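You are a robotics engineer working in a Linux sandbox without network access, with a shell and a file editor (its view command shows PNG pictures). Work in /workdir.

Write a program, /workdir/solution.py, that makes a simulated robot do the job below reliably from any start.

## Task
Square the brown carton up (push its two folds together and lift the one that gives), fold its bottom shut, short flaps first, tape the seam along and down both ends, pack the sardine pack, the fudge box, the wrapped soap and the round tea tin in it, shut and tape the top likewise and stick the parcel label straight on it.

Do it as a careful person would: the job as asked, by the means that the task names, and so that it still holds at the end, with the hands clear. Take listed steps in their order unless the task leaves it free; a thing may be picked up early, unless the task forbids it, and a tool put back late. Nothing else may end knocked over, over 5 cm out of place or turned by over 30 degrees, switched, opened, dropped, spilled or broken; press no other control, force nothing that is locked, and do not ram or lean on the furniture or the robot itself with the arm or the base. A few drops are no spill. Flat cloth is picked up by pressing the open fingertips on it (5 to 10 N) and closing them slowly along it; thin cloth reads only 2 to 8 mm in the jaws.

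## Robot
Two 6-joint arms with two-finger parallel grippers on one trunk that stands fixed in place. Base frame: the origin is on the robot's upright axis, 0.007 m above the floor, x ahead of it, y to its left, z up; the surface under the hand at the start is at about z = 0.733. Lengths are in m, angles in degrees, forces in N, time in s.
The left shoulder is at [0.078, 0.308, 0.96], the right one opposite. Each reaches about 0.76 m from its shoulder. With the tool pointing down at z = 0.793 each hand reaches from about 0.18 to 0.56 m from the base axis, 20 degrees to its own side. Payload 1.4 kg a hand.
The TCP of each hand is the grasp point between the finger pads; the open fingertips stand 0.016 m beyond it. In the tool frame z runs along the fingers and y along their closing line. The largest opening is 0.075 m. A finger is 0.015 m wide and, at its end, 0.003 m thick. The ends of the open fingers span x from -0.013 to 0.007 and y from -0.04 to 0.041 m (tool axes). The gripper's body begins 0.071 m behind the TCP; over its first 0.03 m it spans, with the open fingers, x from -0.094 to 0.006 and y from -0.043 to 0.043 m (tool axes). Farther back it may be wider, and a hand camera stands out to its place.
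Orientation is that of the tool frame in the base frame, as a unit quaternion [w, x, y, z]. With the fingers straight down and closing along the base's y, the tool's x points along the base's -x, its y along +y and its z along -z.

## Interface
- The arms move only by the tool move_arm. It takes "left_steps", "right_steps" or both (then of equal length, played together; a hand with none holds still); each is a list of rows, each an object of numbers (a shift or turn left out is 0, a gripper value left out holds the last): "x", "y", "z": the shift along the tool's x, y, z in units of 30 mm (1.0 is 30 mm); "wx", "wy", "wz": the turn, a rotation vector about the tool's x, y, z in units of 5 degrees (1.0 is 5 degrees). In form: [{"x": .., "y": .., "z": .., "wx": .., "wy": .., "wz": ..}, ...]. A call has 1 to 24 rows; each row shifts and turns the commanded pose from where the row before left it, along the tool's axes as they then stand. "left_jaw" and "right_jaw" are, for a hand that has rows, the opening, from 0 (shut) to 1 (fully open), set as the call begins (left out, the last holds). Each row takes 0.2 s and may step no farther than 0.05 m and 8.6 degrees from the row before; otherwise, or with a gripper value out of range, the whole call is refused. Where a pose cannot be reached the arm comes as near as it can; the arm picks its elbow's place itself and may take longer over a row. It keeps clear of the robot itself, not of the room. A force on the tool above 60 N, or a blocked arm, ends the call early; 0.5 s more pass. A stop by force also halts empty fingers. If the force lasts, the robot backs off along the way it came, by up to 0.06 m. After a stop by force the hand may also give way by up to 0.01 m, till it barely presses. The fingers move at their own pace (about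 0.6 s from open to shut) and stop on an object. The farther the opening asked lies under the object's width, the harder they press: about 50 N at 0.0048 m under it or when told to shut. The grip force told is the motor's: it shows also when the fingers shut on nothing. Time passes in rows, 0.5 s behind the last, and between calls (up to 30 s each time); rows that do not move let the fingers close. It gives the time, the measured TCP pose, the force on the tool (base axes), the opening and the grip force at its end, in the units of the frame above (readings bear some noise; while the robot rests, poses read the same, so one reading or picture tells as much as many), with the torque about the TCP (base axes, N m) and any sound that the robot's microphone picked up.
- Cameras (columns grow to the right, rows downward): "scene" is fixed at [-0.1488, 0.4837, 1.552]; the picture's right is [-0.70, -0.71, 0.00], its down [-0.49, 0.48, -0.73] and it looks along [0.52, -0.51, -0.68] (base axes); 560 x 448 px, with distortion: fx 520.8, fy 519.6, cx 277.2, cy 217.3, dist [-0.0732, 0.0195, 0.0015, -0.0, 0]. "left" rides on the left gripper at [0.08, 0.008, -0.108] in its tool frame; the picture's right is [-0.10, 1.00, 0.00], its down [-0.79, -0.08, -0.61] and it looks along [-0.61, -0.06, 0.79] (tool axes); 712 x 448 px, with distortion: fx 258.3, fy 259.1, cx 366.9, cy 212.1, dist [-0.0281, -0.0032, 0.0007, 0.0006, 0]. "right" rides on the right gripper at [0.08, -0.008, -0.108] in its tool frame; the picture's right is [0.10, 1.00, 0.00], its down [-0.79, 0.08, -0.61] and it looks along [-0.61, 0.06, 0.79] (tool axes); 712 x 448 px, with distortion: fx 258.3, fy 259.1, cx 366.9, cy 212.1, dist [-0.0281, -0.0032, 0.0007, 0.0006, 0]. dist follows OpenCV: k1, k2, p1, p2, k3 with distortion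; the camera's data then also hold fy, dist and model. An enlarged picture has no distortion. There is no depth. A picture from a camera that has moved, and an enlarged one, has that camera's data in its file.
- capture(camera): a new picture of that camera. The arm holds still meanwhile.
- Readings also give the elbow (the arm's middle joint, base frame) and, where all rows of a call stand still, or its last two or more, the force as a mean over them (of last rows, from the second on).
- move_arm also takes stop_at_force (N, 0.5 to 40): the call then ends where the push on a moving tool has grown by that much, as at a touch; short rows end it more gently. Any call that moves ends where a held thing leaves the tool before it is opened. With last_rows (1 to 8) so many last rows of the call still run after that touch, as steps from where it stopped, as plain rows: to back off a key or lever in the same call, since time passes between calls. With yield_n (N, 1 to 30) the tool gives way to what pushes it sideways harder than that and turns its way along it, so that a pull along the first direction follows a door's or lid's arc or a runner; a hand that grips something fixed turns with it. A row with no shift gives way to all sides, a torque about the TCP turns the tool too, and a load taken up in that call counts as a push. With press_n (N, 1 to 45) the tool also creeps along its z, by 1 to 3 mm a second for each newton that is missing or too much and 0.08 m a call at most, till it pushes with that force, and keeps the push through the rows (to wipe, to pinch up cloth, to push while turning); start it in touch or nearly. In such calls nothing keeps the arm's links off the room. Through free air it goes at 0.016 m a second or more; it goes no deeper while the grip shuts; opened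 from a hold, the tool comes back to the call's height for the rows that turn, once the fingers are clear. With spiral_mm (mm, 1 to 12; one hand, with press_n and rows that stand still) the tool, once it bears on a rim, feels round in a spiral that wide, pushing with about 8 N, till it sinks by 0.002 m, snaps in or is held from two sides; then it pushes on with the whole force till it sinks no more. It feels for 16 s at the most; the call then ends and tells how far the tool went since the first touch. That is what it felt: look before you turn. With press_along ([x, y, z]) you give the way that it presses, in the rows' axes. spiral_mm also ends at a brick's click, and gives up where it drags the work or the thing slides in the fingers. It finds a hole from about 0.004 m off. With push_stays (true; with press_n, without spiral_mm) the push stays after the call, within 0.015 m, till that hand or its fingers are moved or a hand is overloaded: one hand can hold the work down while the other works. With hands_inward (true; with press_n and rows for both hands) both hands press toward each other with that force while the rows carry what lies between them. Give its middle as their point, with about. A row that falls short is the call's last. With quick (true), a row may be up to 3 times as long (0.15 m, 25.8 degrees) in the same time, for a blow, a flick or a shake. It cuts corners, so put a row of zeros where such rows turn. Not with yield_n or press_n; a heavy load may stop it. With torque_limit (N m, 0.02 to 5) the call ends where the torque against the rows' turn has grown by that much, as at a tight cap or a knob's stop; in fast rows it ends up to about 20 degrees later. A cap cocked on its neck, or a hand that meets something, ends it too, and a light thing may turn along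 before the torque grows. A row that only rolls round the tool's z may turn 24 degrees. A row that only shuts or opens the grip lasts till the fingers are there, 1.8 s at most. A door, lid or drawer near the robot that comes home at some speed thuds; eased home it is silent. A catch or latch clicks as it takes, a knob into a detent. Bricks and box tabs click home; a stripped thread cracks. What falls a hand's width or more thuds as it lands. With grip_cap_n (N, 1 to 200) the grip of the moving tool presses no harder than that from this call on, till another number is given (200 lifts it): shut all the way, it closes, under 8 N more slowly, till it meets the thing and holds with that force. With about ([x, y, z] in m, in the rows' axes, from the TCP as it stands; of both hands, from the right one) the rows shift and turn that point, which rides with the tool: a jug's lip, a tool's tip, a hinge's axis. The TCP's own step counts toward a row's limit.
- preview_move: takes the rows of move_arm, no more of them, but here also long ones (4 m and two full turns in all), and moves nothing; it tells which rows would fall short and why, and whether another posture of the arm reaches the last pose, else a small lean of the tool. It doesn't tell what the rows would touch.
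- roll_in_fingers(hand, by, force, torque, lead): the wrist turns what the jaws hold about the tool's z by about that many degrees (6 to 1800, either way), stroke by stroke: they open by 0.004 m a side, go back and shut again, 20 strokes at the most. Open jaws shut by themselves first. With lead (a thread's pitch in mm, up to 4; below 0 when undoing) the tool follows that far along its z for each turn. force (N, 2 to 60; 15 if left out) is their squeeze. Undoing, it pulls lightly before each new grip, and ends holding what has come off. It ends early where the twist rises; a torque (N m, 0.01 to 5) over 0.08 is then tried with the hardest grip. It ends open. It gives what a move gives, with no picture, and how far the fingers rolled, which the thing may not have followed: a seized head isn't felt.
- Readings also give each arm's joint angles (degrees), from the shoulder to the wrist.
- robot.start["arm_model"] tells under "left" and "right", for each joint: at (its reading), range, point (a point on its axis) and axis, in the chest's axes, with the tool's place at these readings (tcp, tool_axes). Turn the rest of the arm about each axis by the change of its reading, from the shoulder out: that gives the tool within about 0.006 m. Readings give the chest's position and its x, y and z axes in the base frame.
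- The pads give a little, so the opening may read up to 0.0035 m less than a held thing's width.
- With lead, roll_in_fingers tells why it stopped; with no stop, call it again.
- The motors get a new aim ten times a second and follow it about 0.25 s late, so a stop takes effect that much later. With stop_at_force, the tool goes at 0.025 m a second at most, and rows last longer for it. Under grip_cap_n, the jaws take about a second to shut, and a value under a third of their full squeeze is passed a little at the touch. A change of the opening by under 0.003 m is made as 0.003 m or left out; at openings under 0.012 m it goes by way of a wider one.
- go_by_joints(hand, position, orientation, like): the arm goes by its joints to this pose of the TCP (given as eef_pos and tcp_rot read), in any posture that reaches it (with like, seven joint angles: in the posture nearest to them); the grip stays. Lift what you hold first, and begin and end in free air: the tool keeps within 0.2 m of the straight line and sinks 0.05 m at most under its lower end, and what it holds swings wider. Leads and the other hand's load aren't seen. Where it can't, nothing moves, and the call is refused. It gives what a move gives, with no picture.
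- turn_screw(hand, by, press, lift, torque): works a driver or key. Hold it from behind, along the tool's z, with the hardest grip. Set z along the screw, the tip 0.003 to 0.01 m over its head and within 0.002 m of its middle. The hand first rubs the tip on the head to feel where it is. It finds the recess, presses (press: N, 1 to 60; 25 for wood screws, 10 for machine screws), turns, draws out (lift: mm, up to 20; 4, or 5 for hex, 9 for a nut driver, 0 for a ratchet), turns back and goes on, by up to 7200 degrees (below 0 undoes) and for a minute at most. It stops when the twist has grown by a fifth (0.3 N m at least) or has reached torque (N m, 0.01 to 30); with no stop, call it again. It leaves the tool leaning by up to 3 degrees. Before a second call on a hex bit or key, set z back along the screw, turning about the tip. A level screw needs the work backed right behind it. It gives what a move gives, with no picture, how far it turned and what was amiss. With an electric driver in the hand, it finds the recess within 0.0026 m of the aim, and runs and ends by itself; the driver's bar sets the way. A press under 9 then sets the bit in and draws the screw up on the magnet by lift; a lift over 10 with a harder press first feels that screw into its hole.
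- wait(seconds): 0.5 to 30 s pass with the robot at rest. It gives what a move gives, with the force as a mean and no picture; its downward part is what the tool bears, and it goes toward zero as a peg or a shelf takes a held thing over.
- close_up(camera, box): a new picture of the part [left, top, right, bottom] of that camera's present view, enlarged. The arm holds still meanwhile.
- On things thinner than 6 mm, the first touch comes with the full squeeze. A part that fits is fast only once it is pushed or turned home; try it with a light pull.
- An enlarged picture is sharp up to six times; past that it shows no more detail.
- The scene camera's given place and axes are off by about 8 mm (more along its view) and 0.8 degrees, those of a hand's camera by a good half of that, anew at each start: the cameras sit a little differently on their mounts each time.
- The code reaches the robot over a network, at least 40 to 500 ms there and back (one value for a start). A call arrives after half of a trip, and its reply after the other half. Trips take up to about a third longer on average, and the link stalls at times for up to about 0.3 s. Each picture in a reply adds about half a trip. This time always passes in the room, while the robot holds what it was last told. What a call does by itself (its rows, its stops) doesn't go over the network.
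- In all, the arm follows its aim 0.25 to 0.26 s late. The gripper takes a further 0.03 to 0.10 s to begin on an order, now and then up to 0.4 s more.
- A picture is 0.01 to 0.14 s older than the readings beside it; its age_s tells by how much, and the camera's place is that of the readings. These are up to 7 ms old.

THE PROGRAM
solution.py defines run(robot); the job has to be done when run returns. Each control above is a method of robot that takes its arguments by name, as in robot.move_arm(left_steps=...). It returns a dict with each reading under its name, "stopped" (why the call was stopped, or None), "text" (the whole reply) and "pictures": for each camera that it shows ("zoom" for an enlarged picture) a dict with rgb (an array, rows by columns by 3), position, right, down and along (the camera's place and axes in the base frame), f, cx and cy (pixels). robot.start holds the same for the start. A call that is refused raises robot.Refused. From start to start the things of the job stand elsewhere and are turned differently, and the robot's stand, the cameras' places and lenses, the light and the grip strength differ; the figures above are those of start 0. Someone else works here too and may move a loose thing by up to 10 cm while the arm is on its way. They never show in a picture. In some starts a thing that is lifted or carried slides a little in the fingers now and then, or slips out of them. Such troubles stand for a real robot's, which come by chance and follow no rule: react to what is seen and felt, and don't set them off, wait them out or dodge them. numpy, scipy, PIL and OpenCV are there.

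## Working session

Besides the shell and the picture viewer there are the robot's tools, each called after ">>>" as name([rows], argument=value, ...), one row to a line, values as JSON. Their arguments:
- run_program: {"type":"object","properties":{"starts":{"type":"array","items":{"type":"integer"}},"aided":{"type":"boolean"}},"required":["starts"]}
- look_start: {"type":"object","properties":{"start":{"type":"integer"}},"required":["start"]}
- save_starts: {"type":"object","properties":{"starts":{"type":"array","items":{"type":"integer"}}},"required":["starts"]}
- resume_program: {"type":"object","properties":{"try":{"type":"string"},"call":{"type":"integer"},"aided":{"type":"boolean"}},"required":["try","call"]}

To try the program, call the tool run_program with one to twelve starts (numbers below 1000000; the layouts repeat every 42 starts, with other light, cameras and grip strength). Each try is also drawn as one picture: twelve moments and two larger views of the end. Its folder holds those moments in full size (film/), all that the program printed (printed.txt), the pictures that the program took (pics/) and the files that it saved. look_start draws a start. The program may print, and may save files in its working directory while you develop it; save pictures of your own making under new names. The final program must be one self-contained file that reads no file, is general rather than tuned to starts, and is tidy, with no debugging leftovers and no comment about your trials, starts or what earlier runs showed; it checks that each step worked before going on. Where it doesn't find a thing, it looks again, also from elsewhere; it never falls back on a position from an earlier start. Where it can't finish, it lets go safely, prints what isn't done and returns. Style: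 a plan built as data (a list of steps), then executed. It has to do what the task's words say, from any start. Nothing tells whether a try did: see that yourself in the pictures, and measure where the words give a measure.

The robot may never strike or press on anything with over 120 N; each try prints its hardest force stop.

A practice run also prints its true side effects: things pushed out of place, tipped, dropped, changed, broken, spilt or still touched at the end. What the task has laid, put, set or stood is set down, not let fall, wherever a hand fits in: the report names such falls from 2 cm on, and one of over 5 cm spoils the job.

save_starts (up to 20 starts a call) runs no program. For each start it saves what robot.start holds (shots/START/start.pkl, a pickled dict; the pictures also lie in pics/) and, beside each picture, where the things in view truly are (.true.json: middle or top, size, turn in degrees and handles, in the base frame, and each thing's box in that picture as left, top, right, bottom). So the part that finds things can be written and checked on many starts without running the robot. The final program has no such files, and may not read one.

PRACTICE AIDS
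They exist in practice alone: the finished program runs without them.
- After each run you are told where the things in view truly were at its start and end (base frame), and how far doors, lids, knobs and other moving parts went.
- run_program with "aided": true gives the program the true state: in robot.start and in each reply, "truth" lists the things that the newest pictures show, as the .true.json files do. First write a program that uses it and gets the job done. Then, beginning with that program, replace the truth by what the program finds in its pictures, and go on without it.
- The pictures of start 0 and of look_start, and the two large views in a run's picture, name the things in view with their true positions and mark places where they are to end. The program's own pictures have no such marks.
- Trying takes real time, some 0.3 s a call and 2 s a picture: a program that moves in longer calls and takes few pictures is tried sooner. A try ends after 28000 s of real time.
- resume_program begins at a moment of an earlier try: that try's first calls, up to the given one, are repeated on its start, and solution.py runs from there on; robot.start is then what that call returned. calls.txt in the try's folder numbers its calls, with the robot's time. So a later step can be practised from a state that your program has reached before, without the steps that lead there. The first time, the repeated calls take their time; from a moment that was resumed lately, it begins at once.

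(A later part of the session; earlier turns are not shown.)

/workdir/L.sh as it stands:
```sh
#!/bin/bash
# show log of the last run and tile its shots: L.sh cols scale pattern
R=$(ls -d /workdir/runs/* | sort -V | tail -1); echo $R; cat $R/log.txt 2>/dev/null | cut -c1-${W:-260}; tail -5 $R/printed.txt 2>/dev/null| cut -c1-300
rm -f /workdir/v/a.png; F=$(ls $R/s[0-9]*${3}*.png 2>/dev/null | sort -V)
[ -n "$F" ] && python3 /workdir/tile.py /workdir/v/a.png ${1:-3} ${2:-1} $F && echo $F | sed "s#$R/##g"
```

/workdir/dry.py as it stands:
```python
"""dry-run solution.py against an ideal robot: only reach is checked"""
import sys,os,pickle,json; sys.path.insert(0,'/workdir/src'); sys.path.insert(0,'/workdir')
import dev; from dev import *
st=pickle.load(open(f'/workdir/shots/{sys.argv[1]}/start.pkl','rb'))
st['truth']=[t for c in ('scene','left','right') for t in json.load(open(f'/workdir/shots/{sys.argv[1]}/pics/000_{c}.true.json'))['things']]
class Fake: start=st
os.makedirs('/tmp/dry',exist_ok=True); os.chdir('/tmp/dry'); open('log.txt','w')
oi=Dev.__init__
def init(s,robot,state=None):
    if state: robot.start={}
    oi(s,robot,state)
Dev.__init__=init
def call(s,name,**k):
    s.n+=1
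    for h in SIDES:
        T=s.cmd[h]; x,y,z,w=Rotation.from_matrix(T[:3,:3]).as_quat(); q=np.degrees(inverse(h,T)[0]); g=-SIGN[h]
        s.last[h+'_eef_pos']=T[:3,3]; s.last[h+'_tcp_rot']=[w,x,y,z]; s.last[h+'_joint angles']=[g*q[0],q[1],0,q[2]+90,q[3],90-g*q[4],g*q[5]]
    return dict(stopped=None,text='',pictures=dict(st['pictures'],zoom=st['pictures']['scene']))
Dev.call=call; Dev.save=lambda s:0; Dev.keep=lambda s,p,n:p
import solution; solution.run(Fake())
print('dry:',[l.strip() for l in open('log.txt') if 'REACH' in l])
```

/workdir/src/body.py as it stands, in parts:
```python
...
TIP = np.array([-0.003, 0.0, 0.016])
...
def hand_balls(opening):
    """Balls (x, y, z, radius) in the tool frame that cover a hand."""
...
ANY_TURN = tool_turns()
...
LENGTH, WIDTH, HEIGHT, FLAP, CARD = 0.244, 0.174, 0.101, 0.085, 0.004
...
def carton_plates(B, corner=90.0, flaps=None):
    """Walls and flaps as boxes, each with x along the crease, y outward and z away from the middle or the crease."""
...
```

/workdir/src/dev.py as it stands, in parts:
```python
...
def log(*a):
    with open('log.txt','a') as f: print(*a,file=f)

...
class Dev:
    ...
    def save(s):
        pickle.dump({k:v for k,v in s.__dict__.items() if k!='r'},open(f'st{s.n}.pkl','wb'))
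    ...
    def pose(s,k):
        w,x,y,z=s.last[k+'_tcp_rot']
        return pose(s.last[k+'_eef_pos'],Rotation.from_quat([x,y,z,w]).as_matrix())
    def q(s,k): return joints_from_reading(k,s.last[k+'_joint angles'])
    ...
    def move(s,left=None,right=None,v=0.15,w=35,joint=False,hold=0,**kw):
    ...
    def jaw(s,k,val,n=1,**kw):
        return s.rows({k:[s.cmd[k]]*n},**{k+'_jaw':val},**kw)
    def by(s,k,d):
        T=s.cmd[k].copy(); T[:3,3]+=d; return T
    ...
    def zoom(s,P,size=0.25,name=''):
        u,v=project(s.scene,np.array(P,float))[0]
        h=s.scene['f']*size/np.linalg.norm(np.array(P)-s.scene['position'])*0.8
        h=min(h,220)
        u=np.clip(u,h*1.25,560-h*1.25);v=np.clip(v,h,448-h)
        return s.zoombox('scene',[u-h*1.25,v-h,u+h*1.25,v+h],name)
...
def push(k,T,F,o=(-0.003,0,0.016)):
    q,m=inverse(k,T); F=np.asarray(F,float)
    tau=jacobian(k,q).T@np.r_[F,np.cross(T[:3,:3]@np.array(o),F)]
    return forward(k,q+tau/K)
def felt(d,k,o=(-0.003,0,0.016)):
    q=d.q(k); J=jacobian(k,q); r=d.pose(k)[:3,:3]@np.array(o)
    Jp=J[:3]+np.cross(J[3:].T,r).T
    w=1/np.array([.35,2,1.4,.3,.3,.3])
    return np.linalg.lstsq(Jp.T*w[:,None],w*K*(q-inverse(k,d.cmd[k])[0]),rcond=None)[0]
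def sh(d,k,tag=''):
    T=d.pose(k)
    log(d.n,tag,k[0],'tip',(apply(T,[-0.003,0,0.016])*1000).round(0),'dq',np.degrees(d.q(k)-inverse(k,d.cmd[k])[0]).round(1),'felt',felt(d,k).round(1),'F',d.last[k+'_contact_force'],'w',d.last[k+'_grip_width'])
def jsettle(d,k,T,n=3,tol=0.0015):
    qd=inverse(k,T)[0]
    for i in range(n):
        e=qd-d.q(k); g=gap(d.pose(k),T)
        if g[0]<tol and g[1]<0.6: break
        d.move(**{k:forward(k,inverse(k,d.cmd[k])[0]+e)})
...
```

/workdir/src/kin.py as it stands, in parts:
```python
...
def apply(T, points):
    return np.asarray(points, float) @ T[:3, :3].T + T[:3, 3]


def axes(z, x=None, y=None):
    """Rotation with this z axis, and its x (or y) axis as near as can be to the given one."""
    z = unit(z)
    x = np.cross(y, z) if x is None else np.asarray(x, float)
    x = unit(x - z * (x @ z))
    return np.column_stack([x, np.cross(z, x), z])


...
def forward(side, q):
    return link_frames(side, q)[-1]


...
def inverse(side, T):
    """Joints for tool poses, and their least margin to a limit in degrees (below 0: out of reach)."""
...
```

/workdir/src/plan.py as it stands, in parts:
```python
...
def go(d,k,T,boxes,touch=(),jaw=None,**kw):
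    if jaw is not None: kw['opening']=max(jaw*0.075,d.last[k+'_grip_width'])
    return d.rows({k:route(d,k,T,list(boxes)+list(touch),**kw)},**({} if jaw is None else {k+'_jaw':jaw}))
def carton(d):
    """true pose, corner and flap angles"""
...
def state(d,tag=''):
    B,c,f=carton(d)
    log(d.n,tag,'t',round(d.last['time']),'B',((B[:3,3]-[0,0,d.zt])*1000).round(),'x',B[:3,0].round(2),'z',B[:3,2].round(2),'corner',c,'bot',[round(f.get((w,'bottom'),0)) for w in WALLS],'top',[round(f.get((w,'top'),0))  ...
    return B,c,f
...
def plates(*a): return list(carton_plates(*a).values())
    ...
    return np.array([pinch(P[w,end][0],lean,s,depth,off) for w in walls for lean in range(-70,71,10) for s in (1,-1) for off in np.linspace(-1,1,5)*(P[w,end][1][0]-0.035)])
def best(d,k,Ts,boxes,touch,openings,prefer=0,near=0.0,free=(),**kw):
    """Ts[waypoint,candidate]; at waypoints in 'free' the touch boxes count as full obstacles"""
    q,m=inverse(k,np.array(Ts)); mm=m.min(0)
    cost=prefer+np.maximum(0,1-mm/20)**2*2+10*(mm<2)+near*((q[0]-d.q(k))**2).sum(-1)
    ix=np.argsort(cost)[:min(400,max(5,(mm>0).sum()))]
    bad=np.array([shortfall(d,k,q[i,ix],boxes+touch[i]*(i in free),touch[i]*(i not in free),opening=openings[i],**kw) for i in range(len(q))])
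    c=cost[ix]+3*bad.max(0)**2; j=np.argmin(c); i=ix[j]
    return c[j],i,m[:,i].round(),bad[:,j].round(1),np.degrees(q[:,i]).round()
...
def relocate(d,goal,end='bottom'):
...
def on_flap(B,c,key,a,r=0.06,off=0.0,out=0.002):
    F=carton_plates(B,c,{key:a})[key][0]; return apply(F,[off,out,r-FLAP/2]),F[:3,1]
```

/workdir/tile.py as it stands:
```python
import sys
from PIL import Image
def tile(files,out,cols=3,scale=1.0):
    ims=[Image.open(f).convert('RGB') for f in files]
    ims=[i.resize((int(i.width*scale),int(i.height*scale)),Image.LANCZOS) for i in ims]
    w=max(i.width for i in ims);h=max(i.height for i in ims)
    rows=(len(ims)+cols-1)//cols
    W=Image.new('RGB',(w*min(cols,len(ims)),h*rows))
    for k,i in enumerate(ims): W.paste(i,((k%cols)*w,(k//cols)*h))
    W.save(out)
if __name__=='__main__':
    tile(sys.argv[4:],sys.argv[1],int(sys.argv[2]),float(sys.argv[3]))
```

```bash
cd /workdir && cat >> src/plan.py <<'E'
def touching(plate,p,R,opening=0.0):
    """tool poses with the tip over p, backed off along the plate's normal till the hand just touches it"""
    F,half=plate; H=hand_balls(opening); T=pose(p-R@TIP,R)
    L=(H[:,:3]@np.swapaxes(R,-1,-2)+T[...,None,:3,3]-F[:3,3])@F[:3,:3]
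    over=(np.abs(L[...,0])<half[0]+0.004)&(np.abs(L[...,2])<half[2]+0.006)
    back=np.where(over,half[1]+H[:,3]-L[...,1],0).max(-1)
    T[...,:3,3]+=back[...,None]*F[:3,1]
    return T,back
def fold_plan(d,k,B,key,states,r=0.055,offs=(0,),turns=ANY_TURN,opening=0.0,prefer=0,**kw):
    """states: flap dicts along the stroke"""
    R=np.concatenate([turns]*len(offs)); off=np.repeat(offs,len(turns)); Ts=[]; backs=[]; touch=[]
    for f in states:
        P=carton_plates(B,90,f); F=P[key][0]
        T,b=touching(P[key],apply(F,[0,0.002,r-FLAP/2])+off[:,None]*F[:3,0],R,opening); Ts.append(T); backs.append(b); touch.append([p for n,p in P.items() if n!=key])
    res=best(d,k,Ts,d.W,touch,[opening]*len(Ts),prefer=(np.max(backs,0)/0.02)**2+np.abs(off)*2+np.tile(prefer+np.zeros(len(turns)),len(offs)),near=0.005,**kw); i=res[1]
    log('   fold',k,key,res[0].round(2),res[2],res[3],'z',R[i][:,2].round(2),'x',R[i][:,0].round(2),'off',off[i],'back',(np.array(backs)[:,i]*1000).round(),res[4][0])
    return np.array(Ts)[:,i]
E
cat > solution.py <<'E'
import sys; sys.path.insert(0,'/workdir/src')
from plan import *
def run(robot):
    d=Dev(robot,'030_start9/st59.pkl'); zt=d.zt; W=d.W; k='right'
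    d.move(right=d.by(k,-0.01*Z)); d.jaw(k,1,3); d.move(**{k:pose([-.015,0,.07])@d.cmd[k]@pose(R=rot(Y,0))}); state(d)
    goal=pose([0.41,-0.11,zt+0.1355],axes(-Z,Y)); relocate(d,goal); B,c,f=state(d)
    if type(robot).__name__=='Fake': B=goal
    A=[0,20,40,60,80,100,115,130]; e='bottom'
    S=[{**f,('left',e):a,('right',e):a} for a in A]
    H={k:fold_plan(d,k,B,(k,e),S,offs=(-.03,0,.03),other=False) for k in SIDES}
    for k in SIDES:
        n=on_flap(B,c,(k,e),0)[1]; go(d,k,pose(0.045*n)@H[k][0],W,plates(B,c,f),jaw=0); jsettle(d,k,pose(0.035*n)@H[k][0],1)
    state(d); d.H=H; d.B=B
    for i,a in enumerate(A):
        d.move(**{k:push(k,H[k][i],-on_flap(B,90,(k,e),a)[1]*min(4,a/10)) for k in SIDES},v=0.1); state(d,a)
        if a in (60,130): d.zoom(goal[:3,3],0.3); sh(d,'left'); sh(d,'right')
    d.call('wait',seconds=5); state(d)
    d.move(**{k:[H[k][5],H[k][4],pose(0.06*Z)@H[k][4]] for k in SIDES}); state(d,'free')
    d.call('wait',seconds=5); state(d); d.zoom(goal[:3,3],0.3)
E
python3 dry.py 9; grep -E "reloc|fold|route" /tmp/dry/log.txt
```

```text
dry: []
relocate (np.float64(0.01721340756197438), 'left', 'left', array([29., 35., 31., 42., 45., 32.]), array([0., 0., 0., 0., 0., 0.]))
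68 relocated t 109 B [ 422. -113.  144.] x [ 0.65  0.76 -0.01] z [ 0.06 -0.06 -1.  ] corner 86.0 bot [0, -3, 0, 1] top [1, 0, 0, 0]
   fold left ('left', 'bottom') 0.34 [29. 29. 28. 28. 31. 34. 38. 42.] [0. 0. 0. 0. 0. 0. 0. 0.] z [ 0.15 -0.46 -0.88] x [-0.49  0.73 -0.47] off 0.0 back [12.  4.  2.  0.  2.  4.  6.  7.] [-33.  24. -16.  59. -18.  22.]
   fold right ('right', 'bottom') 0.38 [23. 25. 29. 33. 37. 41. 44. 46.] [0. 0. 0. 0. 0. 0. 0. 0.] z [ 0.2   0.43 -0.88] x [-0.49 -0.74 -0.47] off 0.0 back [12.  4.  2.  1.  2.  4.  6.  7.] [  1.  10.   2.  65.  25. -53.]
```

>>> resume_program(try="030_start9", call=59, aided=true)

```text
start 9: the program ran to its end; ended at 158 s after 28 calls; force stops 0; side effects: gift carton left bottom is still touched; picture: runs/031_start9/film.png
truly, at the start (base frame, m): brown carton middle [0.442, -0.023, 0.742], turned -98.0 degrees; sardine pack middle [0.343, 0.222, 0.754], turned -174.0 degrees; brown carton inside top [0.398, -0.016, 0.829], turned -98.0 degrees; fudge box middle [0.32, 0.341, 0.76], turned 26.0 degrees; wrapped soap middle [0.438, 0.256, 0.755], turned -89.0 degrees; round tea tin middle [0.519, 0.308, 0.76], turned -158.0 degrees; parcel label middle [0.58, 0.167, 0.815], turned -56.0 degrees; brown carton front bottom flap middle [0.349, -0.01, 0.742], turned to 0.0 degrees (shut 90.0, open 0.0); brown carton left bottom flap middle [0.358, 0.025, 0.749], turned to 0.0 degrees (shut 90.0, open 0.0); brown carton back bottom flap middle [0.325, -0.178, 0.752], turned to 0.0 degrees (shut 90.0, open 0.0); brown carton right bottom flap middle [0.324, -0.213, 0.745], turned to -0.0 degrees (shut 90.0, open 0.0); brown carton left wall middle [0.447, 0.012, 0.749], turned to 2.0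 degrees (shut 90.0, open 0.0); brown carton back wall middle [0.418, -0.191, 0.752], turned to 178.0 degrees (shut 90.0, open 0.0); brown carton right wall middle [0.413, -0.226, 0.745], turned to 2.0 degrees (shut 90.0, open 0.0); label feeder middle [0.601, 0.181, 0.778], turned -56.0 degrees; brown carton front top flap middle [0.535, -0.036, 0.742], turned to 0.0 degrees (shut 90.0, open 0.0)
truly, at the end (base frame, m): brown carton middle [0.318, -0.133, 0.877], turned -85.0 degrees; sardine pack middle [0.343, 0.222, 0.754], turned -174.0 degrees; brown carton inside top [0.404, -0.126, 0.921], turned -85.0 degrees; fudge box middle [0.32, 0.341, 0.76], turned 26.0 degrees; wrapped soap middle [0.438, 0.256, 0.755], turned -89.0 degrees; round tea tin middle [0.519, 0.308, 0.76], turned -158.0 degrees; parcel label middle [0.58, 0.167, 0.815], turned -56.0 degrees; brown carton right bottom flap middle [0.416, -0.239, 0.96], turned to 33.3 degrees (shut 90.0, open 0.0); brown carton left bottom flap middle [0.394, -0.029, 0.966], turned to 12.2 degrees (shut 90.0, open 0.0); brown carton back bottom flap middle [0.495, -0.15, 0.97], turned to -6.1 degrees (shut 90.0, open 0.0); brown carton front bottom flap middle [0.317, -0.133, 0.971], turned to -1.4 degrees (shut 90.0, open 0.0); brown carton right wall middle [0.414, -0.263, 0.877], turned to 79.2 degrees (shut 90.0, open 0.0); brown carton left wall middle [0.394, -0.02, 0.877], turned to 79.2 degrees (shut 90.0, open 0.0); brown carton back wall middle [0.49, -0.15, 0.877], turned to 100.8 degrees (shut 90.0, open 0.0); brown carton right top flap middle [0.414, -0.263, 0.787], turned to -0.7 degrees (shut 90.0, open 0.0); brown carton left top flap middle [0.394, -0.021, 0.787], turned to 0.9 degrees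 (shut 90.0, open 0.0)
truly, parts that move: brown carton front bottom flap turns from 90 (shut) to 0 (open) degrees: 0 at the start, -2 to 0.8 on the way, -1.4 at the end; brown carton left bottom flap turns from 90 (shut) to 0 (open) degrees: 0 at the start, -3.1 to 22.7 on the way, 12.2 at the end; brown carton back bottom flap turns from 90 (shut) to 0 (open) degrees: 0 at the start, -17.8 to 1.1 on the way, -6.1 at the end; brown carton right bottom flap turns from 90 (shut) to 0 (open) degrees: -0 at the start, -0 to 59.9 on the way, 33.3 at the end; brown carton left wall turns from 90 (shut) to 0 (open) degrees: 2 at the start, 2 to 92.9 on the way, 79.2 at the end; brown carton back wall turns from 90 (shut) to 0 (open) degrees: 178 at the start, 87.1 to 178 on the way, 100.8 at the end; brown carton right wall turns from 90 (shut) to 0 (open) degrees: 2 at the start, 2 to 92.9 on the way, 79.2 at the end; brown carton front top flap turns from 90 (shut) to 0 (open) degrees: 0 at the start, 0 to 11.1 on the way, 1.4 at the end
```

```bash
cd /workdir && ./L.sh 3 1 | grep -v "fold "
```

```text
/workdir/runs/031_start9
62  t 113 B [ 423. -112.  137.] x [ 0.65  0.76 -0.  ] z [-0.  0. -1.] corner 88.0 bot [0, -3, 0, 1] top [1, 0, 0, 1]
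relocate (np.float64(0.12239217759970321), 'left', 'left', array([15., 22., 18., 41., 44., 31.]), array([0., 0., 0., 0., 0., 0.]))
69 relocated t 126 B [ 420. -119.  137.] x [0.05 1.   0.  ] z [ 0.  0. -1.] corner 92.3 bot [-1, -3, 0, 1] top [1, 0, 0, 1]
69  t 126 B [ 420. -119.  137.] x [0.05 1.   0.  ] z [ 0.  0. -1.] corner 92.3 bot [-1, -3, 0, 1] top [1, 0, 0, 1]
73  t 136 B [ 418. -111.  137.] x [ 0.07  1.   -0.  ] z [-0. -0. -1.] corner 88.8 bot [-1, -3, 0, 1] top [1, 0, 0, 1]
74 0 t 137 B [ 418. -111.  137.] x [0.07 1.   0.  ] z [ 0.  0. -1.] corner 88.8 bot [-1, -3, 0, 1] top [1, 0, 0, 1]
75 20 t 138 B [ 416. -116.  137.] x [0.07 1.   0.  ] z [-0.  0. -1.] corner 88.2 bot [10, -3, 11, 1] top [1, 0, 0, 1]
76 40 t 139 B [ 416. -116.  137.] x [ 0.07  1.   -0.  ] z [-0. -0. -1.] corner 88.2 bot [17, -3, 28, 1] top [1, 0, 0, 1]
77 60 t 140 B [ 401. -117.  137.] x [-0.06  1.    0.  ] z [-0.  0. -1.] corner 80.4 bot [18, -8, 48, -1] top [1, 0, 0, 1]
78  l tip [423. -13. 952.] dq [ 2.2 -2.1 -0.2  4.7  3.8  0.5] felt [0.  8.1 6.5] F [3.8, 8.4, 6.1] w 0.0
78  r tip [ 417. -202.  960.] dq [-1.9 -1.  -1.9  1.6 -0.5 -1.5] felt [-2.  -6.9 11.6] F [6.0, -6.3, 9.1] w 0.0
79 80 t 142 B [ 400. -117.  137.] x [-0.07  1.    0.  ] z [-0.  0. -1.] corner 79.7 bot [18, -11, 54, -1] top [1, 0, 0, 1]
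80 100 t 143 B [ 402. -118.  137.] x [-0.07  1.    0.  ] z [-0. -0. -1.] corner 79.6 bot [23, -14, 58, -2] top [1, 0, 0, 1]
81 115 t 144 B [ 406. -117.  137.] x [-0.07  1.   -0.  ] z [-0. -0. -1.] corner 79.6 bot [23, -14, 59, -2] top [1, 0, 0, 1]
82 130 t 145 B [ 420. -116.  135.] x [-0.07  1.    0.  ] z [-0.  0. -1.] corner 79.6 bot [22, -14, 59, -2] top [1, 0, 0, 1]
83  l tip [443.  -5. 922.] dq [ 2.  -4.3 -2.9  2.2  3.6 -0.9] felt [-1.2  8.4 15.1] F [5.5, 7.7, 16.9] w 0.0
83  r tip [ 438. -197.  948.] dq [-0.1 -5.5 -5.4  0.   2.6  1.4] felt [-7.  -2.9 23.8] F [-2.5, -1.9, 22.2] w 0.0
84  t 151 B [ 423. -116.  134.] x [-0.07  1.    0.  ] z [-0.  0. -1.] corner 79.6 bot [22, -15, 60, -2] top [1, 0, -1, 1]
85 free t 153 B [ 404. -141.  137.] x [-0.08  1.    0.  ] z [-0. -0. -1.] corner 79.2 bot [12, -6, 33, -1] top [1, 0, -1, 1]
86  t 158 B [ 404. -141.  137.] x [-0.08  1.    0.  ] z [-0. -0. -1.] corner 79.2 bot [12, -6, 33, -1] top [1, 0, -1, 1]
s078_zscene.png s083_zscene.png s087_zscene.png
```

View /workdir/v/a.png

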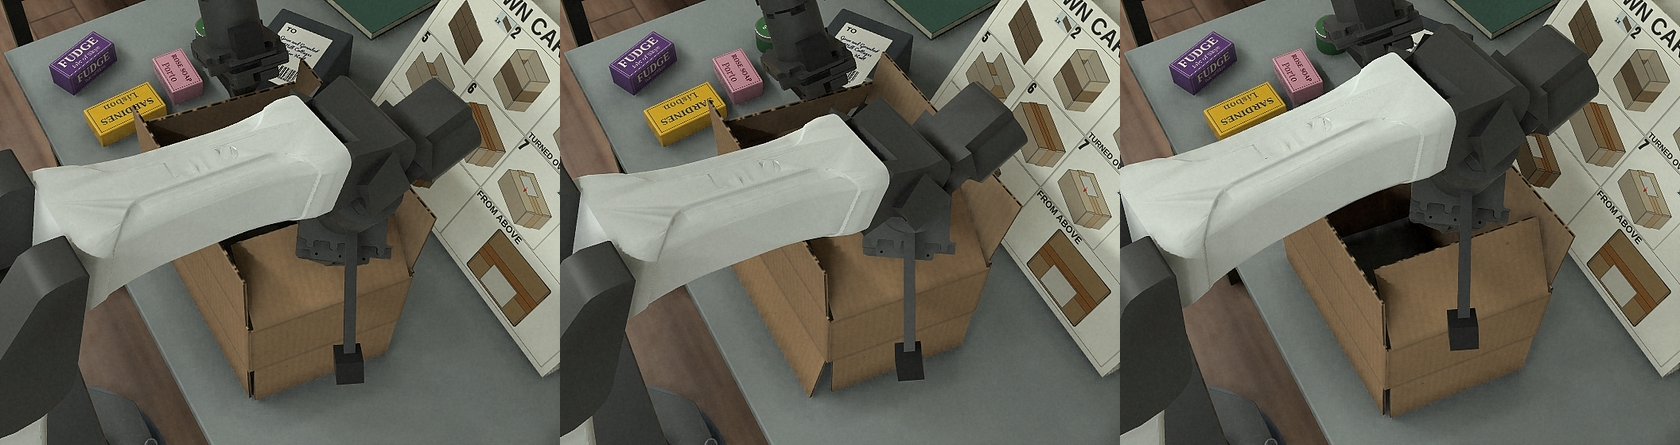

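```bash
cd /workdir
python3 - <<'E'
s=open('/workdir/src/plan.py').read()
s=s[:s.index('def fold_plan')]
s=s.replace("def best(d,k,Ts,boxes,touch,openings,prefer=0,near=0.0,free=(),**kw):","def best(d,k,Ts,boxes,touch,openings,prefer=0,near=0.0,free=(),others=None,**kw):")
s=s.replace("opening=openings[i],**kw) for i in range(len(q))])","opening=openings[i],**(kw if others is None else dict(kw,other=others[i]))) for i in range(len(q))])")
s+='''def face(P,key,way):
    F,h=P[key]; return (F if way>0 else F@pose(R=rot(Z,180))),h
def fold_plan(d,k,B,c,key,states,way,r=0.062,offs=(0,),turns=ANY_TURN,opening=0.0,prefer=0,**kw):
    """states: flap dicts along the stroke; first returned pose is the approach"""
    R=np.concatenate([turns]*len(offs)); off=np.repeat(offs,len(turns)); Ts=[]; backs=[]; touch=[]
    for f in states:
        P=carton_plates(B,c,f); F,h=face(P,key,way)
        T,b=touching((F,h),apply(F,[0,0.002,r-FLAP/2])+off[:,None]*F[:3,0]*np.sign(F[1,0]+1e-9),R,opening)
        if not Ts: Ts.append(pose(0.03*F[:3,1])@T); touch.append(list(P.values()))
        Ts.append(T); backs.append(b); touch.append([p for n,p in P.items() if n!=key])
    res=best(d,k,Ts,d.W,touch,[opening]*len(Ts),prefer=(np.max(backs,0)/0.02)**2+np.abs(off)*2+np.tile(prefer+np.zeros(len(turns)),len(offs)),near=0.005,**kw); i=res[1]
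    log('   fold',k,key,res[0].round(2),res[2],res[3],'z',R[i][:,2].round(2),'x',R[i][:,0].round(2),'off',off[i],'back',(np.array(backs)[:,i]*1000).round(),res[4][0])
    return np.array(Ts)[:,i],res[0]
def servo(d,goals,cap=0.07,**kw):
    """move on, keeping what the command leads the hand by"""
    C={}
    for k,T in goals.items():
        lead=inverse(k,d.cmd[k])[0]-d.q(k); g=gap(d.cmd[k],d.pose(k))[0]
        C[k]=forward(k,np.clip(inverse(k,T)[0]+lead*min(1,cap/max(g,1e-6)),LOW[k],HIGH[k]))
    return d.move(**C,**kw)
def swing(d,walls,end,A,way,B=None,hold=0,stay=False):
    b,c,f=carton(d); B=b if B is None else B
    S=[{**f,**{(w,end):(f[w,end] if a is None else a) for w in walls}} for a in [None]+list(A)]; opts=[]
    for ws in ([walls,walls[::-1]] if 'back' in walls else [sorted(walls,key=lambda w:-carton_plates(B)[w][0][1,3])]):
        lean=lambda k:2*np.maximum(0,0.45+SIGN[k]*ANY_TURN[:,1,2])**2*('back' in walls)*5
        L,c1=fold_plan(d,'left',B,c,(ws[0],end),S,way,other=False,prefer=lean('left'),offs=(0.01,) if 'back' in walls else (0,))
        R,c2=fold_plan(d,'right',B,c,(ws[1],end),S,way,others=L,prefer=lean('right'),offs=(-0.01,) if 'back' in walls else (0,))
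        opts.append((c1+c2,ws,dict(left=L,right=R)))
    _,ws,H=min(opts,key=lambda o:o[0]); d.H=H
    for k in SIDES:
        go(d,k,pose(0.045*Z)@H[k][0],d.W,plates(B,c,f),jaw=0)
    d.move(**{k:H[k][0] for k in SIDES}); state(d,'near')
    for i,a in enumerate([0]+list(A)):
        servo(d,{k:H[k][i+1] for k in SIDES},v=0.1); state(d,a); log('      felt',felt(d,'left').round(),felt(d,'right').round(),'err',[((d.pose(k)-H[k][i+1])[:3,3]*1000).round() for k in SIDES])
    servo(d,{k:H[k][-1] for k in SIDES},v=0.1)
    if hold: d.call('wait',seconds=hold); d.save()
    state(d,'held')
    if stay: return
    j=max(1,len(A)-1)
    d.move(**{k:[H[k][j],pose(0.06*Z)@H[k][j]] for k in SIDES},v=0.1); state(d,'free')
'''
open('/workdir/src/plan.py','w').write(s)
E
cat > solution.py <<'E'
import sys; sys.path.insert(0,'/workdir/src')
from plan import *
def run(robot):
    d=Dev(robot,'031_start9/st69.pkl'); zt=d.zt; W=d.W; P=[0.41,-0.11,0.9]
    swing(d,('back','front'),'bottom',[-15,-30,-45],-1,hold=2); d.zoom(P,0.3)
    swing(d,('left','right'),'bottom',[15,30,45,60,75,90,110,130],1,hold=5); d.zoom(P,0.3)
E
python3 dry.py 9; grep -E "reloc|fold|route" /tmp/dry/log.txt | cut -c1-220
```

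```text
dry: []
   fold left ('back', 'bottom') 0.12 [45. 35. 31. 26. 23.] [0.  0.  0.  0.  0.1] z [ 0.45 -0.65 -0.62] x [ 0.45  0.76 -0.47] off 0.01 back [5. 5. 5. 5.] [-46.  27.  -8.  19.  -8.  59.]
   fold right ('front', 'bottom') 0.5 [29. 31. 32. 33. 35.] [0.2 0.1 0.  0.  0. ] z [ 0.13  0.57 -0.81] x [-0.99  0.07 -0.1 ] off -0.01 back [12.  8.  7.  6.] [10. 10.  5. 59. 33. 17.]
   fold left ('front', 'bottom') 0.13 [18. 30. 37. 42. 43.] [0. 0. 0. 0. 0.] z [-0.24 -0.76 -0.6 ] x [-0.17  0.64 -0.75] off 0.01 back [6. 5. 5. 6.] [-39.  39. -33.  57. -48.  36.]
   fold right ('back', 'bottom') 0.38 [35. 34. 34. 34. 34.] [0.3 0.3 0.3 0.3 0.2] z [ 0.23  0.83 -0.51] x [-0.17 -0.48 -0.86] off -0.01 back [5. 3. 4. 5.] [  6.  16.   6.  37.  53. -50.]
   fold left ('left', 'bottom') 0.33 [19. 20. 20. 19. 18. 19. 21. 23. 28. 34.] [0.  0.  0.  0.  0.  0.  0.  0.  0.  0.1] z [-0.02 -0.55 -0.83] x [ 0.17  0.82 -0.55] off 0 back [11.  4.  3.  1.  0.  2.  4.  6.  7.] [-27. 
   fold right ('right', 'bottom') 0.42 [17. 20. 22. 25. 28. 32. 35. 38. 43. 46.] [0. 0. 0. 0. 0. 0. 0. 0. 0. 0.] z [ 0.2   0.43 -0.88] x [-0.49 -0.74 -0.47] off 0 back [12.  6.  3.  2.  1.  2.  3.  5.  7.] [ -6.  12.  -3
```

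>>> resume_program(try="031_start9", call=69, aided=true)

```text
start 9: the program ran to its end; ended at 175 s after 27 calls; force stops 0; side effects: none; picture: runs/032_start9/film.png
truly, at the start (base frame, m): brown carton middle [0.442, -0.023, 0.742], turned -98.0 degrees; sardine pack middle [0.343, 0.222, 0.754], turned -174.0 degrees; brown carton inside top [0.398, -0.016, 0.829], turned -98.0 degrees; fudge box middle [0.32, 0.341, 0.76], turned 26.0 degrees; wrapped soap middle [0.438, 0.256, 0.755], turned -89.0 degrees; round tea tin middle [0.519, 0.308, 0.76], turned -158.0 degrees; parcel label middle [0.58, 0.167, 0.815], turned -56.0 degrees; brown carton front bottom flap middle [0.349, -0.01, 0.742], turned to 0.0 degrees (shut 90.0, open 0.0); brown carton left bottom flap middle [0.358, 0.025, 0.749], turned to 0.0 degrees (shut 90.0, open 0.0); brown carton back bottom flap middle [0.325, -0.178, 0.752], turned to 0.0 degrees (shut 90.0, open 0.0); brown carton right bottom flap middle [0.324, -0.213, 0.745], turned to -0.0 degrees (shut 90.0, open 0.0); brown carton left wall middle [0.447, 0.012, 0.749], turned to 2.0 degrees (shut 90.0, open 0.0); brown carton back wall middle [0.418, -0.191, 0.752], turned to 178.0 degrees (shut 90.0, open 0.0); brown carton right wall middle [0.413, -0.226, 0.745], turned to 2.0 degrees (shut 90.0, open 0.0); label feeder middle [0.601, 0.181, 0.778], turned -56.0 degrees; brown carton front top flap middle [0.535, -0.036, 0.742], turned to 0.0 degrees (shut 90.0, open 0.0)
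truly, at the end (base frame, m): brown carton middle [0.322, -0.124, 0.877], turned -79.0 degrees; sardine pack middle [0.343, 0.222, 0.754], turned -174.0 degrees; brown carton inside top [0.408, -0.107, 0.921], turned -79.0 degrees; fudge box middle [0.32, 0.341, 0.76], turned 26.0 degrees; wrapped soap middle [0.438, 0.256, 0.755], turned -89.0 degrees; round tea tin middle [0.519, 0.308, 0.76], turned -158.0 degrees; parcel label middle [0.58, 0.167, 0.815], turned -56.0 degrees; brown carton right bottom flap middle [0.425, -0.188, 0.93], turned to 81.4 degrees (shut 90.0, open 0.0); brown carton left bottom flap middle [0.392, -0.033, 0.929], turned to 82.0 degrees (shut 90.0, open 0.0); brown carton front bottom flap middle [0.321, -0.124, 0.971], turned to -1.7 degrees (shut 90.0, open 0.0); brown carton right wall middle [0.431, -0.23, 0.877], turned to 87.7 degrees (shut 90.0, open 0.0); brown carton left wall middle [0.386, 0.009, 0.877], turned to 87.7 degrees (shut 90.0, open 0.0); brown carton back bottom flap middle [0.511, -0.094, 0.967], turned to -23.5 degrees (shut 90.0, open 0.0); brown carton back wall middle [0.494, -0.098, 0.877], turned to 92.3 degrees (shut 90.0, open 0.0); brown carton right top flap middle [0.431, -0.23, 0.787], turned to -0.1 degrees (shut 90.0, open 0.0); brown carton left top flap middle [0.386, 0.008, 0.787], turned to 0.8 degrees (shut 90.0, open 0.0)
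truly, parts that move: brown carton front bottom flap turns from 90 (shut) to 0 (open) degrees: 0 at the start, -15.4 to 0.8 on the way, -1.7 at the end; brown carton left bottom flap turns from 90 (shut) to 0 (open) degrees: 0 at the start, -3.1 to 138.7 on the way, 82 at the end; brown carton back bottom flap turns from 90 (shut) to 0 (open) degrees: 0 at the start, -46.1 to 1.1 on the way, -23.5 at the end; brown carton right bottom flap turns from 90 (shut) to 0 (open) degrees: -0 at the start, -0 to 136.5 on the way, 81.4 at the end; brown carton left wall turns from 90 (shut) to 0 (open) degrees: 2 at the start, 2 to 92.3 on the way, 87.7 at the end; brown carton back wall turns from 90 (shut) to 0 (open) degrees: 178 at the start, 87.7 to 178 on the way, 92.3 at the end; brown carton right wall turns from 90 (shut) to 0 (open) degrees: 2 at the start, 2 to 92.3 on the way, 87.7 at the end; brown carton front top flap turns from 90 (shut) to 0 (open) degrees: 0 at the start, 0 to 3.6 on the way, 1.3 at the end
```

```bash
cd /workdir && ./L.sh 3 1 | grep -v "fold "
```

```text
/workdir/runs/032_start9
72 near t 136 B [ 420. -119.  137.] x [ 0.05  1.   -0.  ] z [ 0. -0. -1.] corner 92.3 bot [-1, -3, 0, 1] top [1, 0, 0, 1]
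73 0 t 137 B [ 420. -119.  137.] x [ 0.05  1.   -0.  ] z [ 0. -0. -1.] corner 92.3 bot [-1, -3, 0, 1] top [1, 0, 0, 1]
      felt [-0. -0. -1.] [ 0.  2. -1.] err [array([8., 3., 9.]), array([-1.,  2.,  5.])]
74 -15 t 138 B [ 420. -120.  137.] x [-0.02  1.   -0.  ] z [-0. -0. -1.] corner 89.1 bot [-1, -10, 0, -3] top [1, 0, 0, 1]
      felt [2. 1. 1.] [-1.  2.  0.] err [array([12., -2.,  0.]), array([-3.,  3.,  6.])]
75 -30 t 139 B [ 421. -120.  137.] x [-0.02  1.    0.  ] z [-0.  0. -1.] corner 88.9 bot [-1, -16, 0, -9] top [1, 0, 0, 1]
      felt [5. 1. 2.] [-4.  1.  3.] err [array([21., -3.,  5.]), array([-10.,   4.,   8.])]
76 -45 t 140 B [ 411. -120.  137.] x [-0.07  1.    0.  ] z [ 0.  0. -1.] corner 86.1 bot [-1, -41, 0, -14] top [1, -2, 0, 4]
      felt [ 7. -1.  2.] [-7. -0.  5.] err [array([17., -4., 12.]), array([-10.,   5.,   4.])]
78 held t 144 B [ 409. -122.  137.] x [-0.09  1.   -0.  ] z [-0. -0. -1.] corner 84.6 bot [-1, -46, 0, -14] top [1, -2, 0, 4]
79 free t 146 B [ 407. -123.  137.] x [-0.13  0.99  0.  ] z [-0.  0. -1.] corner 82.4 bot [-1, -24, 0, -1] top [1, 0, 0, 1]
83 near t 155 B [ 407. -123.  137.] x [-0.13  0.99 -0.  ] z [-0. -0. -1.] corner 82.4 bot [-1, -24, 0, -1] top [1, 0, 0, 1]
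84 0 t 156 B [ 407. -123.  137.] x [-0.13  0.99 -0.  ] z [-0. -0. -1.] corner 82.4 bot [-1, -24, 0, -1] top [1, 0, 0, 1]
      felt [-0. -0. -0.] [-1. -2.  5.] err [array([ 1.,  1., 11.]), array([ 5., -3.,  5.])]
85 15 t 157 B [ 407. -123.  137.] x [-0.13  0.99 -0.  ] z [-0. -0. -1.] corner 82.5 bot [6, -24, 6, -1] top [1, 0, 0, 1]
      felt [0. 1. 1.] [-1. -4.  7.] err [array([2., 3., 5.]), array([ 3., -7.,  1.])]
86 30 t 158 B [ 407. -123.  137.] x [-0.13  0.99 -0.  ] z [-0. -0. -1.] corner 82.5 bot [17, -24, 18, -1] top [1, 0, 0, 1]
      felt [0. 3. 3.] [-1. -6.  9.] err [array([2., 6., 8.]), array([ 3., -9.,  4.])]
87 45 t 160 B [ 406. -123.  137.] x [-0.13  0.99 -0.  ] z [-0. -0. -1.] corner 82.5 bot [35, -24, 40, -3] top [1, 0, 0, 1]
      felt [-0.  4.  6.] [-1. -6.  8.] err [array([0., 3., 6.]), array([ 2., -2.,  3.])]
88 60 t 160 B [ 406. -123.  137.] x [-0.13  0.99 -0.  ] z [ 0. -0. -1.] corner 82.5 bot [49, -24, 54, -6] top [1, 0, 0, 1]
      felt [-1.  5.  9.] [-0. -6.  8.] err [array([0., 2., 9.]), array([ 2., -1.,  5.])]
89 75 t 162 B [ 406. -123.  137.] x [-0.13  0.99 -0.  ] z [ 0. -0. -1.] corner 82.5 bot [59, -24, 70, -9] top [1, 0, 0, 1]
      felt [-2.  8. 13.] [-0. -6.  9.] err [array([-0.,  2., 14.]), array([ 2., -0.,  5.])]
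90 90 t 163 B [ 407. -122.  137.] x [-0.13  0.99  0.  ] z [-0.  0. -1.] corner 82.5 bot [66, -26, 76, -13] top [1, 0, 0, 1]
      felt [-4. 11. 20.] [-2. -8. 15.] err [array([ 1.,  1., 22.]), array([ 3., -1., 14.])]
91 110 t 164 B [ 433. -119.  133.] x [-0.13  0.99  0.  ] z [-0. -0. -1.] corner 82.6 bot [69, -30, 77, -15] top [1, 0, 0, 1]
      felt [-5. 15. 27.] [-2. -8. 20.] err [array([23.,  2., 29.]), array([25.,  4., 27.])]
92 130 t 165 B [ 406. -123.  137.] x [-0.13  0.99  0.  ] z [-0.  0. -1.] corner 87.4 bot [139, -30, 129, -2] top [1, 0, 0, 4]
      felt [ 0. -2.  5.] [1. 4. 2.] err [array([ -4., -23., -28.]), array([-32.,  25., -26.])]
94 held t 172 B [ 407. -122.  138.] x [-0.15  0.99 -0.01] z [-0.   -0.01 -1.  ] corner 87.4 bot [138, -30, 136, -2] top [1, 0, 0, 1]
95 free t 174 B [ 408. -111.  137.] x [-0.19  0.98 -0.  ] z [-0. -0. -1.] corner 87.7 bot [82, -24, 81, -2] top [1, 0, 0, 1]
s080_zscene.png s096_zscene.png
```

View /workdir/v/a.png

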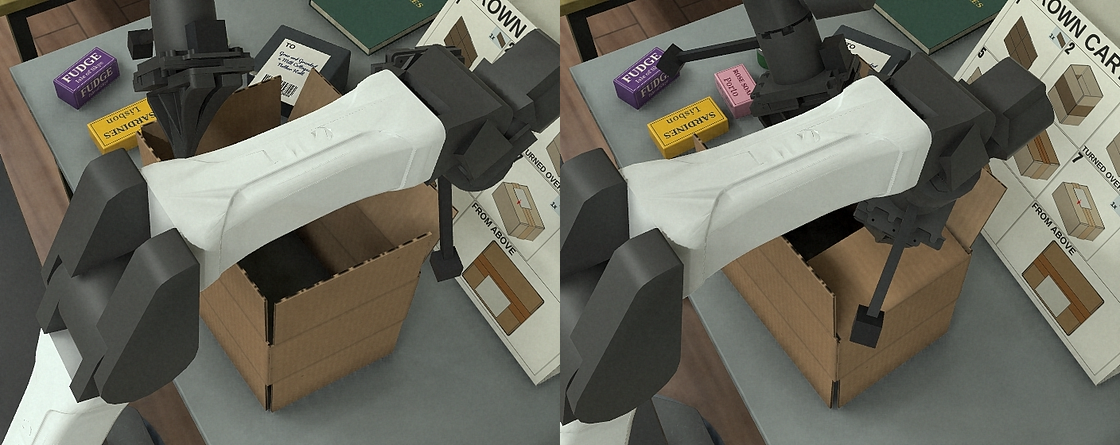

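```bash
cd /workdir
cat > solution.py <<'E'
import sys; sys.path.insert(0,'/workdir/src')
from plan import *
def run(robot):
    d=Dev(robot,'032_start9/st95.pkl'); zt=d.zt; W=d.W; P=[0.41,-0.11,0.9]
    d.move(**{k:pose([0,SIGN[k]*0.06,0.05])@d.cmd[k] for k in SIDES})
    swing(d,('back','front'),'bottom',[0,20,40,60,75,90,98],1,hold=25); d.zoom(P,0.3)
    d.call('wait',seconds=10); state(d); d.save()
E
python3 dry.py 9; grep -E "reloc|fold|route" /tmp/dry/log.txt | cut -c1-220
```

```text
dry: []
   fold left ('back', 'bottom') 4.8 [25. 35. 37. 39. 40. 41. 42. 42. 43.] [0.7 0.  0.  0.  0.7 0.  0.4 0.9 1.1] z [ 0.2  -0.94 -0.27] x [-0.98 -0.19 -0.05] off 0.01 back [19. 11. 11. 12. 14. 15. 16. 20.] [-21.  54. -25. 
   fold right ('front', 'bottom') 0.06 [31. 32. 32. 33. 35. 38. 41. 45. 47.] [0. 0. 0. 0. 0. 0. 0. 0. 0.] z [ 0.2   0.43 -0.88] x [ 0.17 -0.9  -0.4 ] off -0.01 back [3. 3. 3. 3. 3. 3. 3. 3.] [ 33. -18.  27.  57.  15. -61
   fold left ('front', 'bottom') 0.14 [46. 42. 42. 39. 39. 40. 42. 45. 47.] [0.  0.  0.  0.  0.  0.  0.  0.  0.1] z [ 0.3  -0.51 -0.8 ] x [-0.17  0.8  -0.57] off 0.01 back [5. 4. 3. 4. 4. 4. 4. 4.] [-64.  19.  -7.  42.  
   fold right ('back', 'bottom') 10.29 [ 4. 14. 27. 32. 37. 40. 40. 40. 40.] [1.2 0.  0.  0.  0.1 0.5 0.7 0.8 0.8] z [ 0.11  0.77 -0.62] x [ 0.17 -0.63 -0.76] off -0.01 back [44. 22. 14.  5.  6.  6.  6.  6.] [ 11.  56. -
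```

>>> resume_program(try="032_start9", call=95, aided=true)

```text
start 9: the program ran to its end; ended at 234 s after 17 calls; force stops 1, the hardest at 60 N; side effects: gift carton back bottom is still touched; picture: runs/033_start9/film.png
truly, at the start (base frame, m): brown carton middle [0.442, -0.023, 0.742], turned -98.0 degrees; sardine pack middle [0.343, 0.222, 0.754], turned -174.0 degrees; brown carton inside top [0.398, -0.016, 0.829], turned -98.0 degrees; fudge box middle [0.32, 0.341, 0.76], turned 26.0 degrees; wrapped soap middle [0.438, 0.256, 0.755], turned -89.0 degrees; round tea tin middle [0.519, 0.308, 0.76], turned -158.0 degrees; parcel label middle [0.58, 0.167, 0.815], turned -56.0 degrees; brown carton front bottom flap middle [0.349, -0.01, 0.742], turned to 0.0 degrees (shut 90.0, open 0.0); brown carton left bottom flap middle [0.358, 0.025, 0.749], turned to 0.0 degrees (shut 90.0, open 0.0); brown carton back bottom flap middle [0.325, -0.178, 0.752], turned to 0.0 degrees (shut 90.0, open 0.0); brown carton right bottom flap middle [0.324, -0.213, 0.745], turned to -0.0 degrees (shut 90.0, open 0.0); brown carton left wall middle [0.447, 0.012, 0.749], turned to 2.0 degrees (shut 90.0, open 0.0); brown carton back wall middle [0.418, -0.191, 0.752], turned to 178.0 degrees (shut 90.0, open 0.0); brown carton right wall middle [0.413, -0.226, 0.745], turned to 2.0 degrees (shut 90.0, open 0.0); label feeder middle [0.601, 0.181, 0.778], turned -56.0 degrees; brown carton front top flap middle [0.535, -0.036, 0.742], turned to 0.0 degrees (shut 90.0, open 0.0)
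truly, at the end (base frame, m): brown carton middle [0.309, -0.139, 0.876], turned -71.0 degrees; brown carton inside top [0.387, -0.111, 0.928], turned -71.0 degrees; fudge box middle [0.32, 0.341, 0.76], turned 26.0 degrees; wrapped soap middle [0.438, 0.256, 0.755], turned -89.0 degrees; round tea tin middle [0.519, 0.308, 0.76], turned -158.0 degrees; parcel label middle [0.58, 0.167, 0.815], turned -56.0 degrees; brown carton back bottom flap middle [0.448, -0.095, 0.978], turned to 27.6 degrees (shut 90.0, open 0.0); brown carton front bottom flap middle [0.335, -0.13, 0.956], turned to 53.1 degrees (shut 90.0, open 0.0); brown carton right bottom flap middle [0.414, -0.188, 0.932], turned to 87.8 degrees (shut 90.0, open 0.0); brown carton left bottom flap middle [0.36, -0.04, 0.931], turned to 88.8 degrees (shut 90.0, open 0.0); brown carton back wall middle [0.474, -0.086, 0.892], turned to 91.7 degrees (shut 90.0, open 0.0); brown carton right wall middle [0.432, -0.228, 0.884], turned to 88.3 degrees (shut 90.0, open 0.0); brown carton left wall middle [0.351, 0.003, 0.884], turned to 88.3 degrees (shut 90.0, open 0.0); brown carton back top flap middle [0.479, -0.084, 0.798], turned to 3.5 degrees (shut 90.0, open 0.0); brown carton front top flap middle [0.317, -0.136, 0.783], turned to 0.8 degrees (shut 90.0, open 0.0); brown carton right top flap middle [0.439, -0.225, 0.794], turned to -0.1 degrees (shut 90.0, open 0.0)
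truly, parts that move: brown carton front bottom flap turns from 90 (shut) to 0 (open) degrees: 0 at the start, -15.4 to 90.3 on the way, 53.1 at the end; brown carton left bottom flap turns from 90 (shut) to 0 (open) degrees: 0 at the start, -1.2 to 138.7 on the way, 88.8 at the end; brown carton back bottom flap turns from 90 (shut) to 0 (open) degrees: 0 at the start, -46.1 to 47.3 on the way, 27.6 at the end; brown carton right bottom flap turns from 90 (shut) to 0 (open) degrees: -0 at the start, -0 to 136.5 on the way, 87.8 at the end; brown carton left wall turns from 90 (shut) to 0 (open) degrees: 2 at the start, 2 to 92.3 on the way, 88.3 at the end; brown carton back wall turns from 90 (shut) to 0 (open) degrees: 178 at the start, 87.7 to 178 on the way, 91.7 at the end; brown carton right wall turns from 90 (shut) to 0 (open) degrees: 2 at the start, 2 to 92.3 on the way, 88.3 at the end; brown carton front top flap turns from 90 (shut) to 0 (open) degrees: 0 at the start, -11.6 to 3.6 on the way, 0.8 at the end
```

```bash
cd /workdir && ./L.sh 3 1 | grep -v "fold "
```

```text
/workdir/runs/033_start9
99 near t 185 B [ 408. -111.  137.] x [-0.19  0.98 -0.  ] z [-0. -0. -1.] corner 87.7 bot [82, -24, 81, -2] top [1, 4, 0, -1]
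100 0 t 186 B [ 408. -111.  137.] x [-0.19  0.98 -0.  ] z [-0. -0. -1.] corner 87.7 bot [82, -24, 81, -2] top [1, 4, 0, -1]
      felt [ 0. -3. -2.] [-1.  0. -1.] err [array([  1.,   2., -40.]), array([-11.,  -1.,  -8.])]
101 0 t 187 B [ 405. -108.  138.] x [-0.24  0.97  0.01] z [-0.    0.01 -1.  ] corner 87.8 bot [82, -12, 81, 1] top [1, 4, 0, -1]
      felt [ 0.  0. -0.] [-1.  0. -0.] err [array([7., 7., 8.]), array([ 2., -1.,  1.])]
102 20 t 188 B [ 408. -107.  137.] x [-0.23  0.97 -0.  ] z [-0. -0. -1.] corner 88.5 bot [82, 6, 81, 7] top [1, 5, 0, -2]
      felt [1. 2. 1.] [-4. -0.  2.] err [array([7., 6., 7.]), array([-9., -2.,  1.])]
103 40 t 189 B [ 412. -107.  136.] x [-0.23  0.97 -0.  ] z [-0. -0. -1.] corner 90.0 bot [82, 18, 82, 18] top [1, 7, 0, -3]
      felt [3. 5. 3.] [-8. -2.  8.] err [array([18.,  7., 11.]), array([-14.,  -6.,   6.])]
104 60 t 191 B [ 412. -107.  136.] x [-0.24  0.97  0.  ] z [-0. -0. -1.] corner 89.9 bot [82, 20, 82, 20] top [1, 7, 0, -3]
      felt [7. 8. 6.] [-16.  -7.  21.] err [array([34., 10., 27.]), array([-25.,  -8.,  16.])]
105 75 t 192 B [ 412. -107.  136.] x [-0.24  0.97  0.  ] z [-0. -0. -1.] corner 89.9 bot [83, 22, 83, 22] top [1, 7, 0, -3]
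      felt [11. 12. 11.] [-26. -12.  41.] err [array([37., 11., 36.]), array([-28.,  -9.,  27.])]
106 90 t 193 B [ 423. -104.  135.] x [-0.24  0.97  0.  ] z [-0.01 -0.   -1.  ] corner 89.9 bot [84, 26, 84, 26] top [1, 14, 0, -10]
      felt [12. 12. 12.] [-32. -16.  51.] err [array([53., 15., 49.]), array([-20.,  -7.,  37.])]
  call 107 move_arm stopped in row 2 (right hand): the force on the tool passed its limit at 60 N (the readings are from after the stop); the commanded pose is now the measured one []
107 98 t 194 B [ 427. -103.  134.] x [-0.24  0.97  0.  ] z [-0.01 -0.   -1.  ] corner 89.9 bot [85, 29, 85, 32] top [1, 17, 0, -12]
      felt [-0.  0.  0.] [ 0. -0. -0.] err [array([64., 20., 56.]), array([-14.,  -4.,  51.])]
109 held t 222 B [ 410. -107.  137.] x [-0.24  0.97  0.  ] z [ 0.  0. -1.] corner 89.7 bot [90, 47, 90, 90] top [1, 17, 0, 0]
110 free t 223 B [ 392. -112.  144.] x [-0.33  0.94 -0.  ] z [ 0.08  0.03 -1.  ] corner 88.2 bot [89, 28, 88, 53] top [1, 4, 0, 1]
112  t 234 B [ 391. -112.  144.] x [-0.33  0.94  0.  ] z [ 0.08  0.03 -1.  ] corner 88.3 bot [89, 28, 88, 53] top [1, 4, 0, 1]
s111_zscene.png
```

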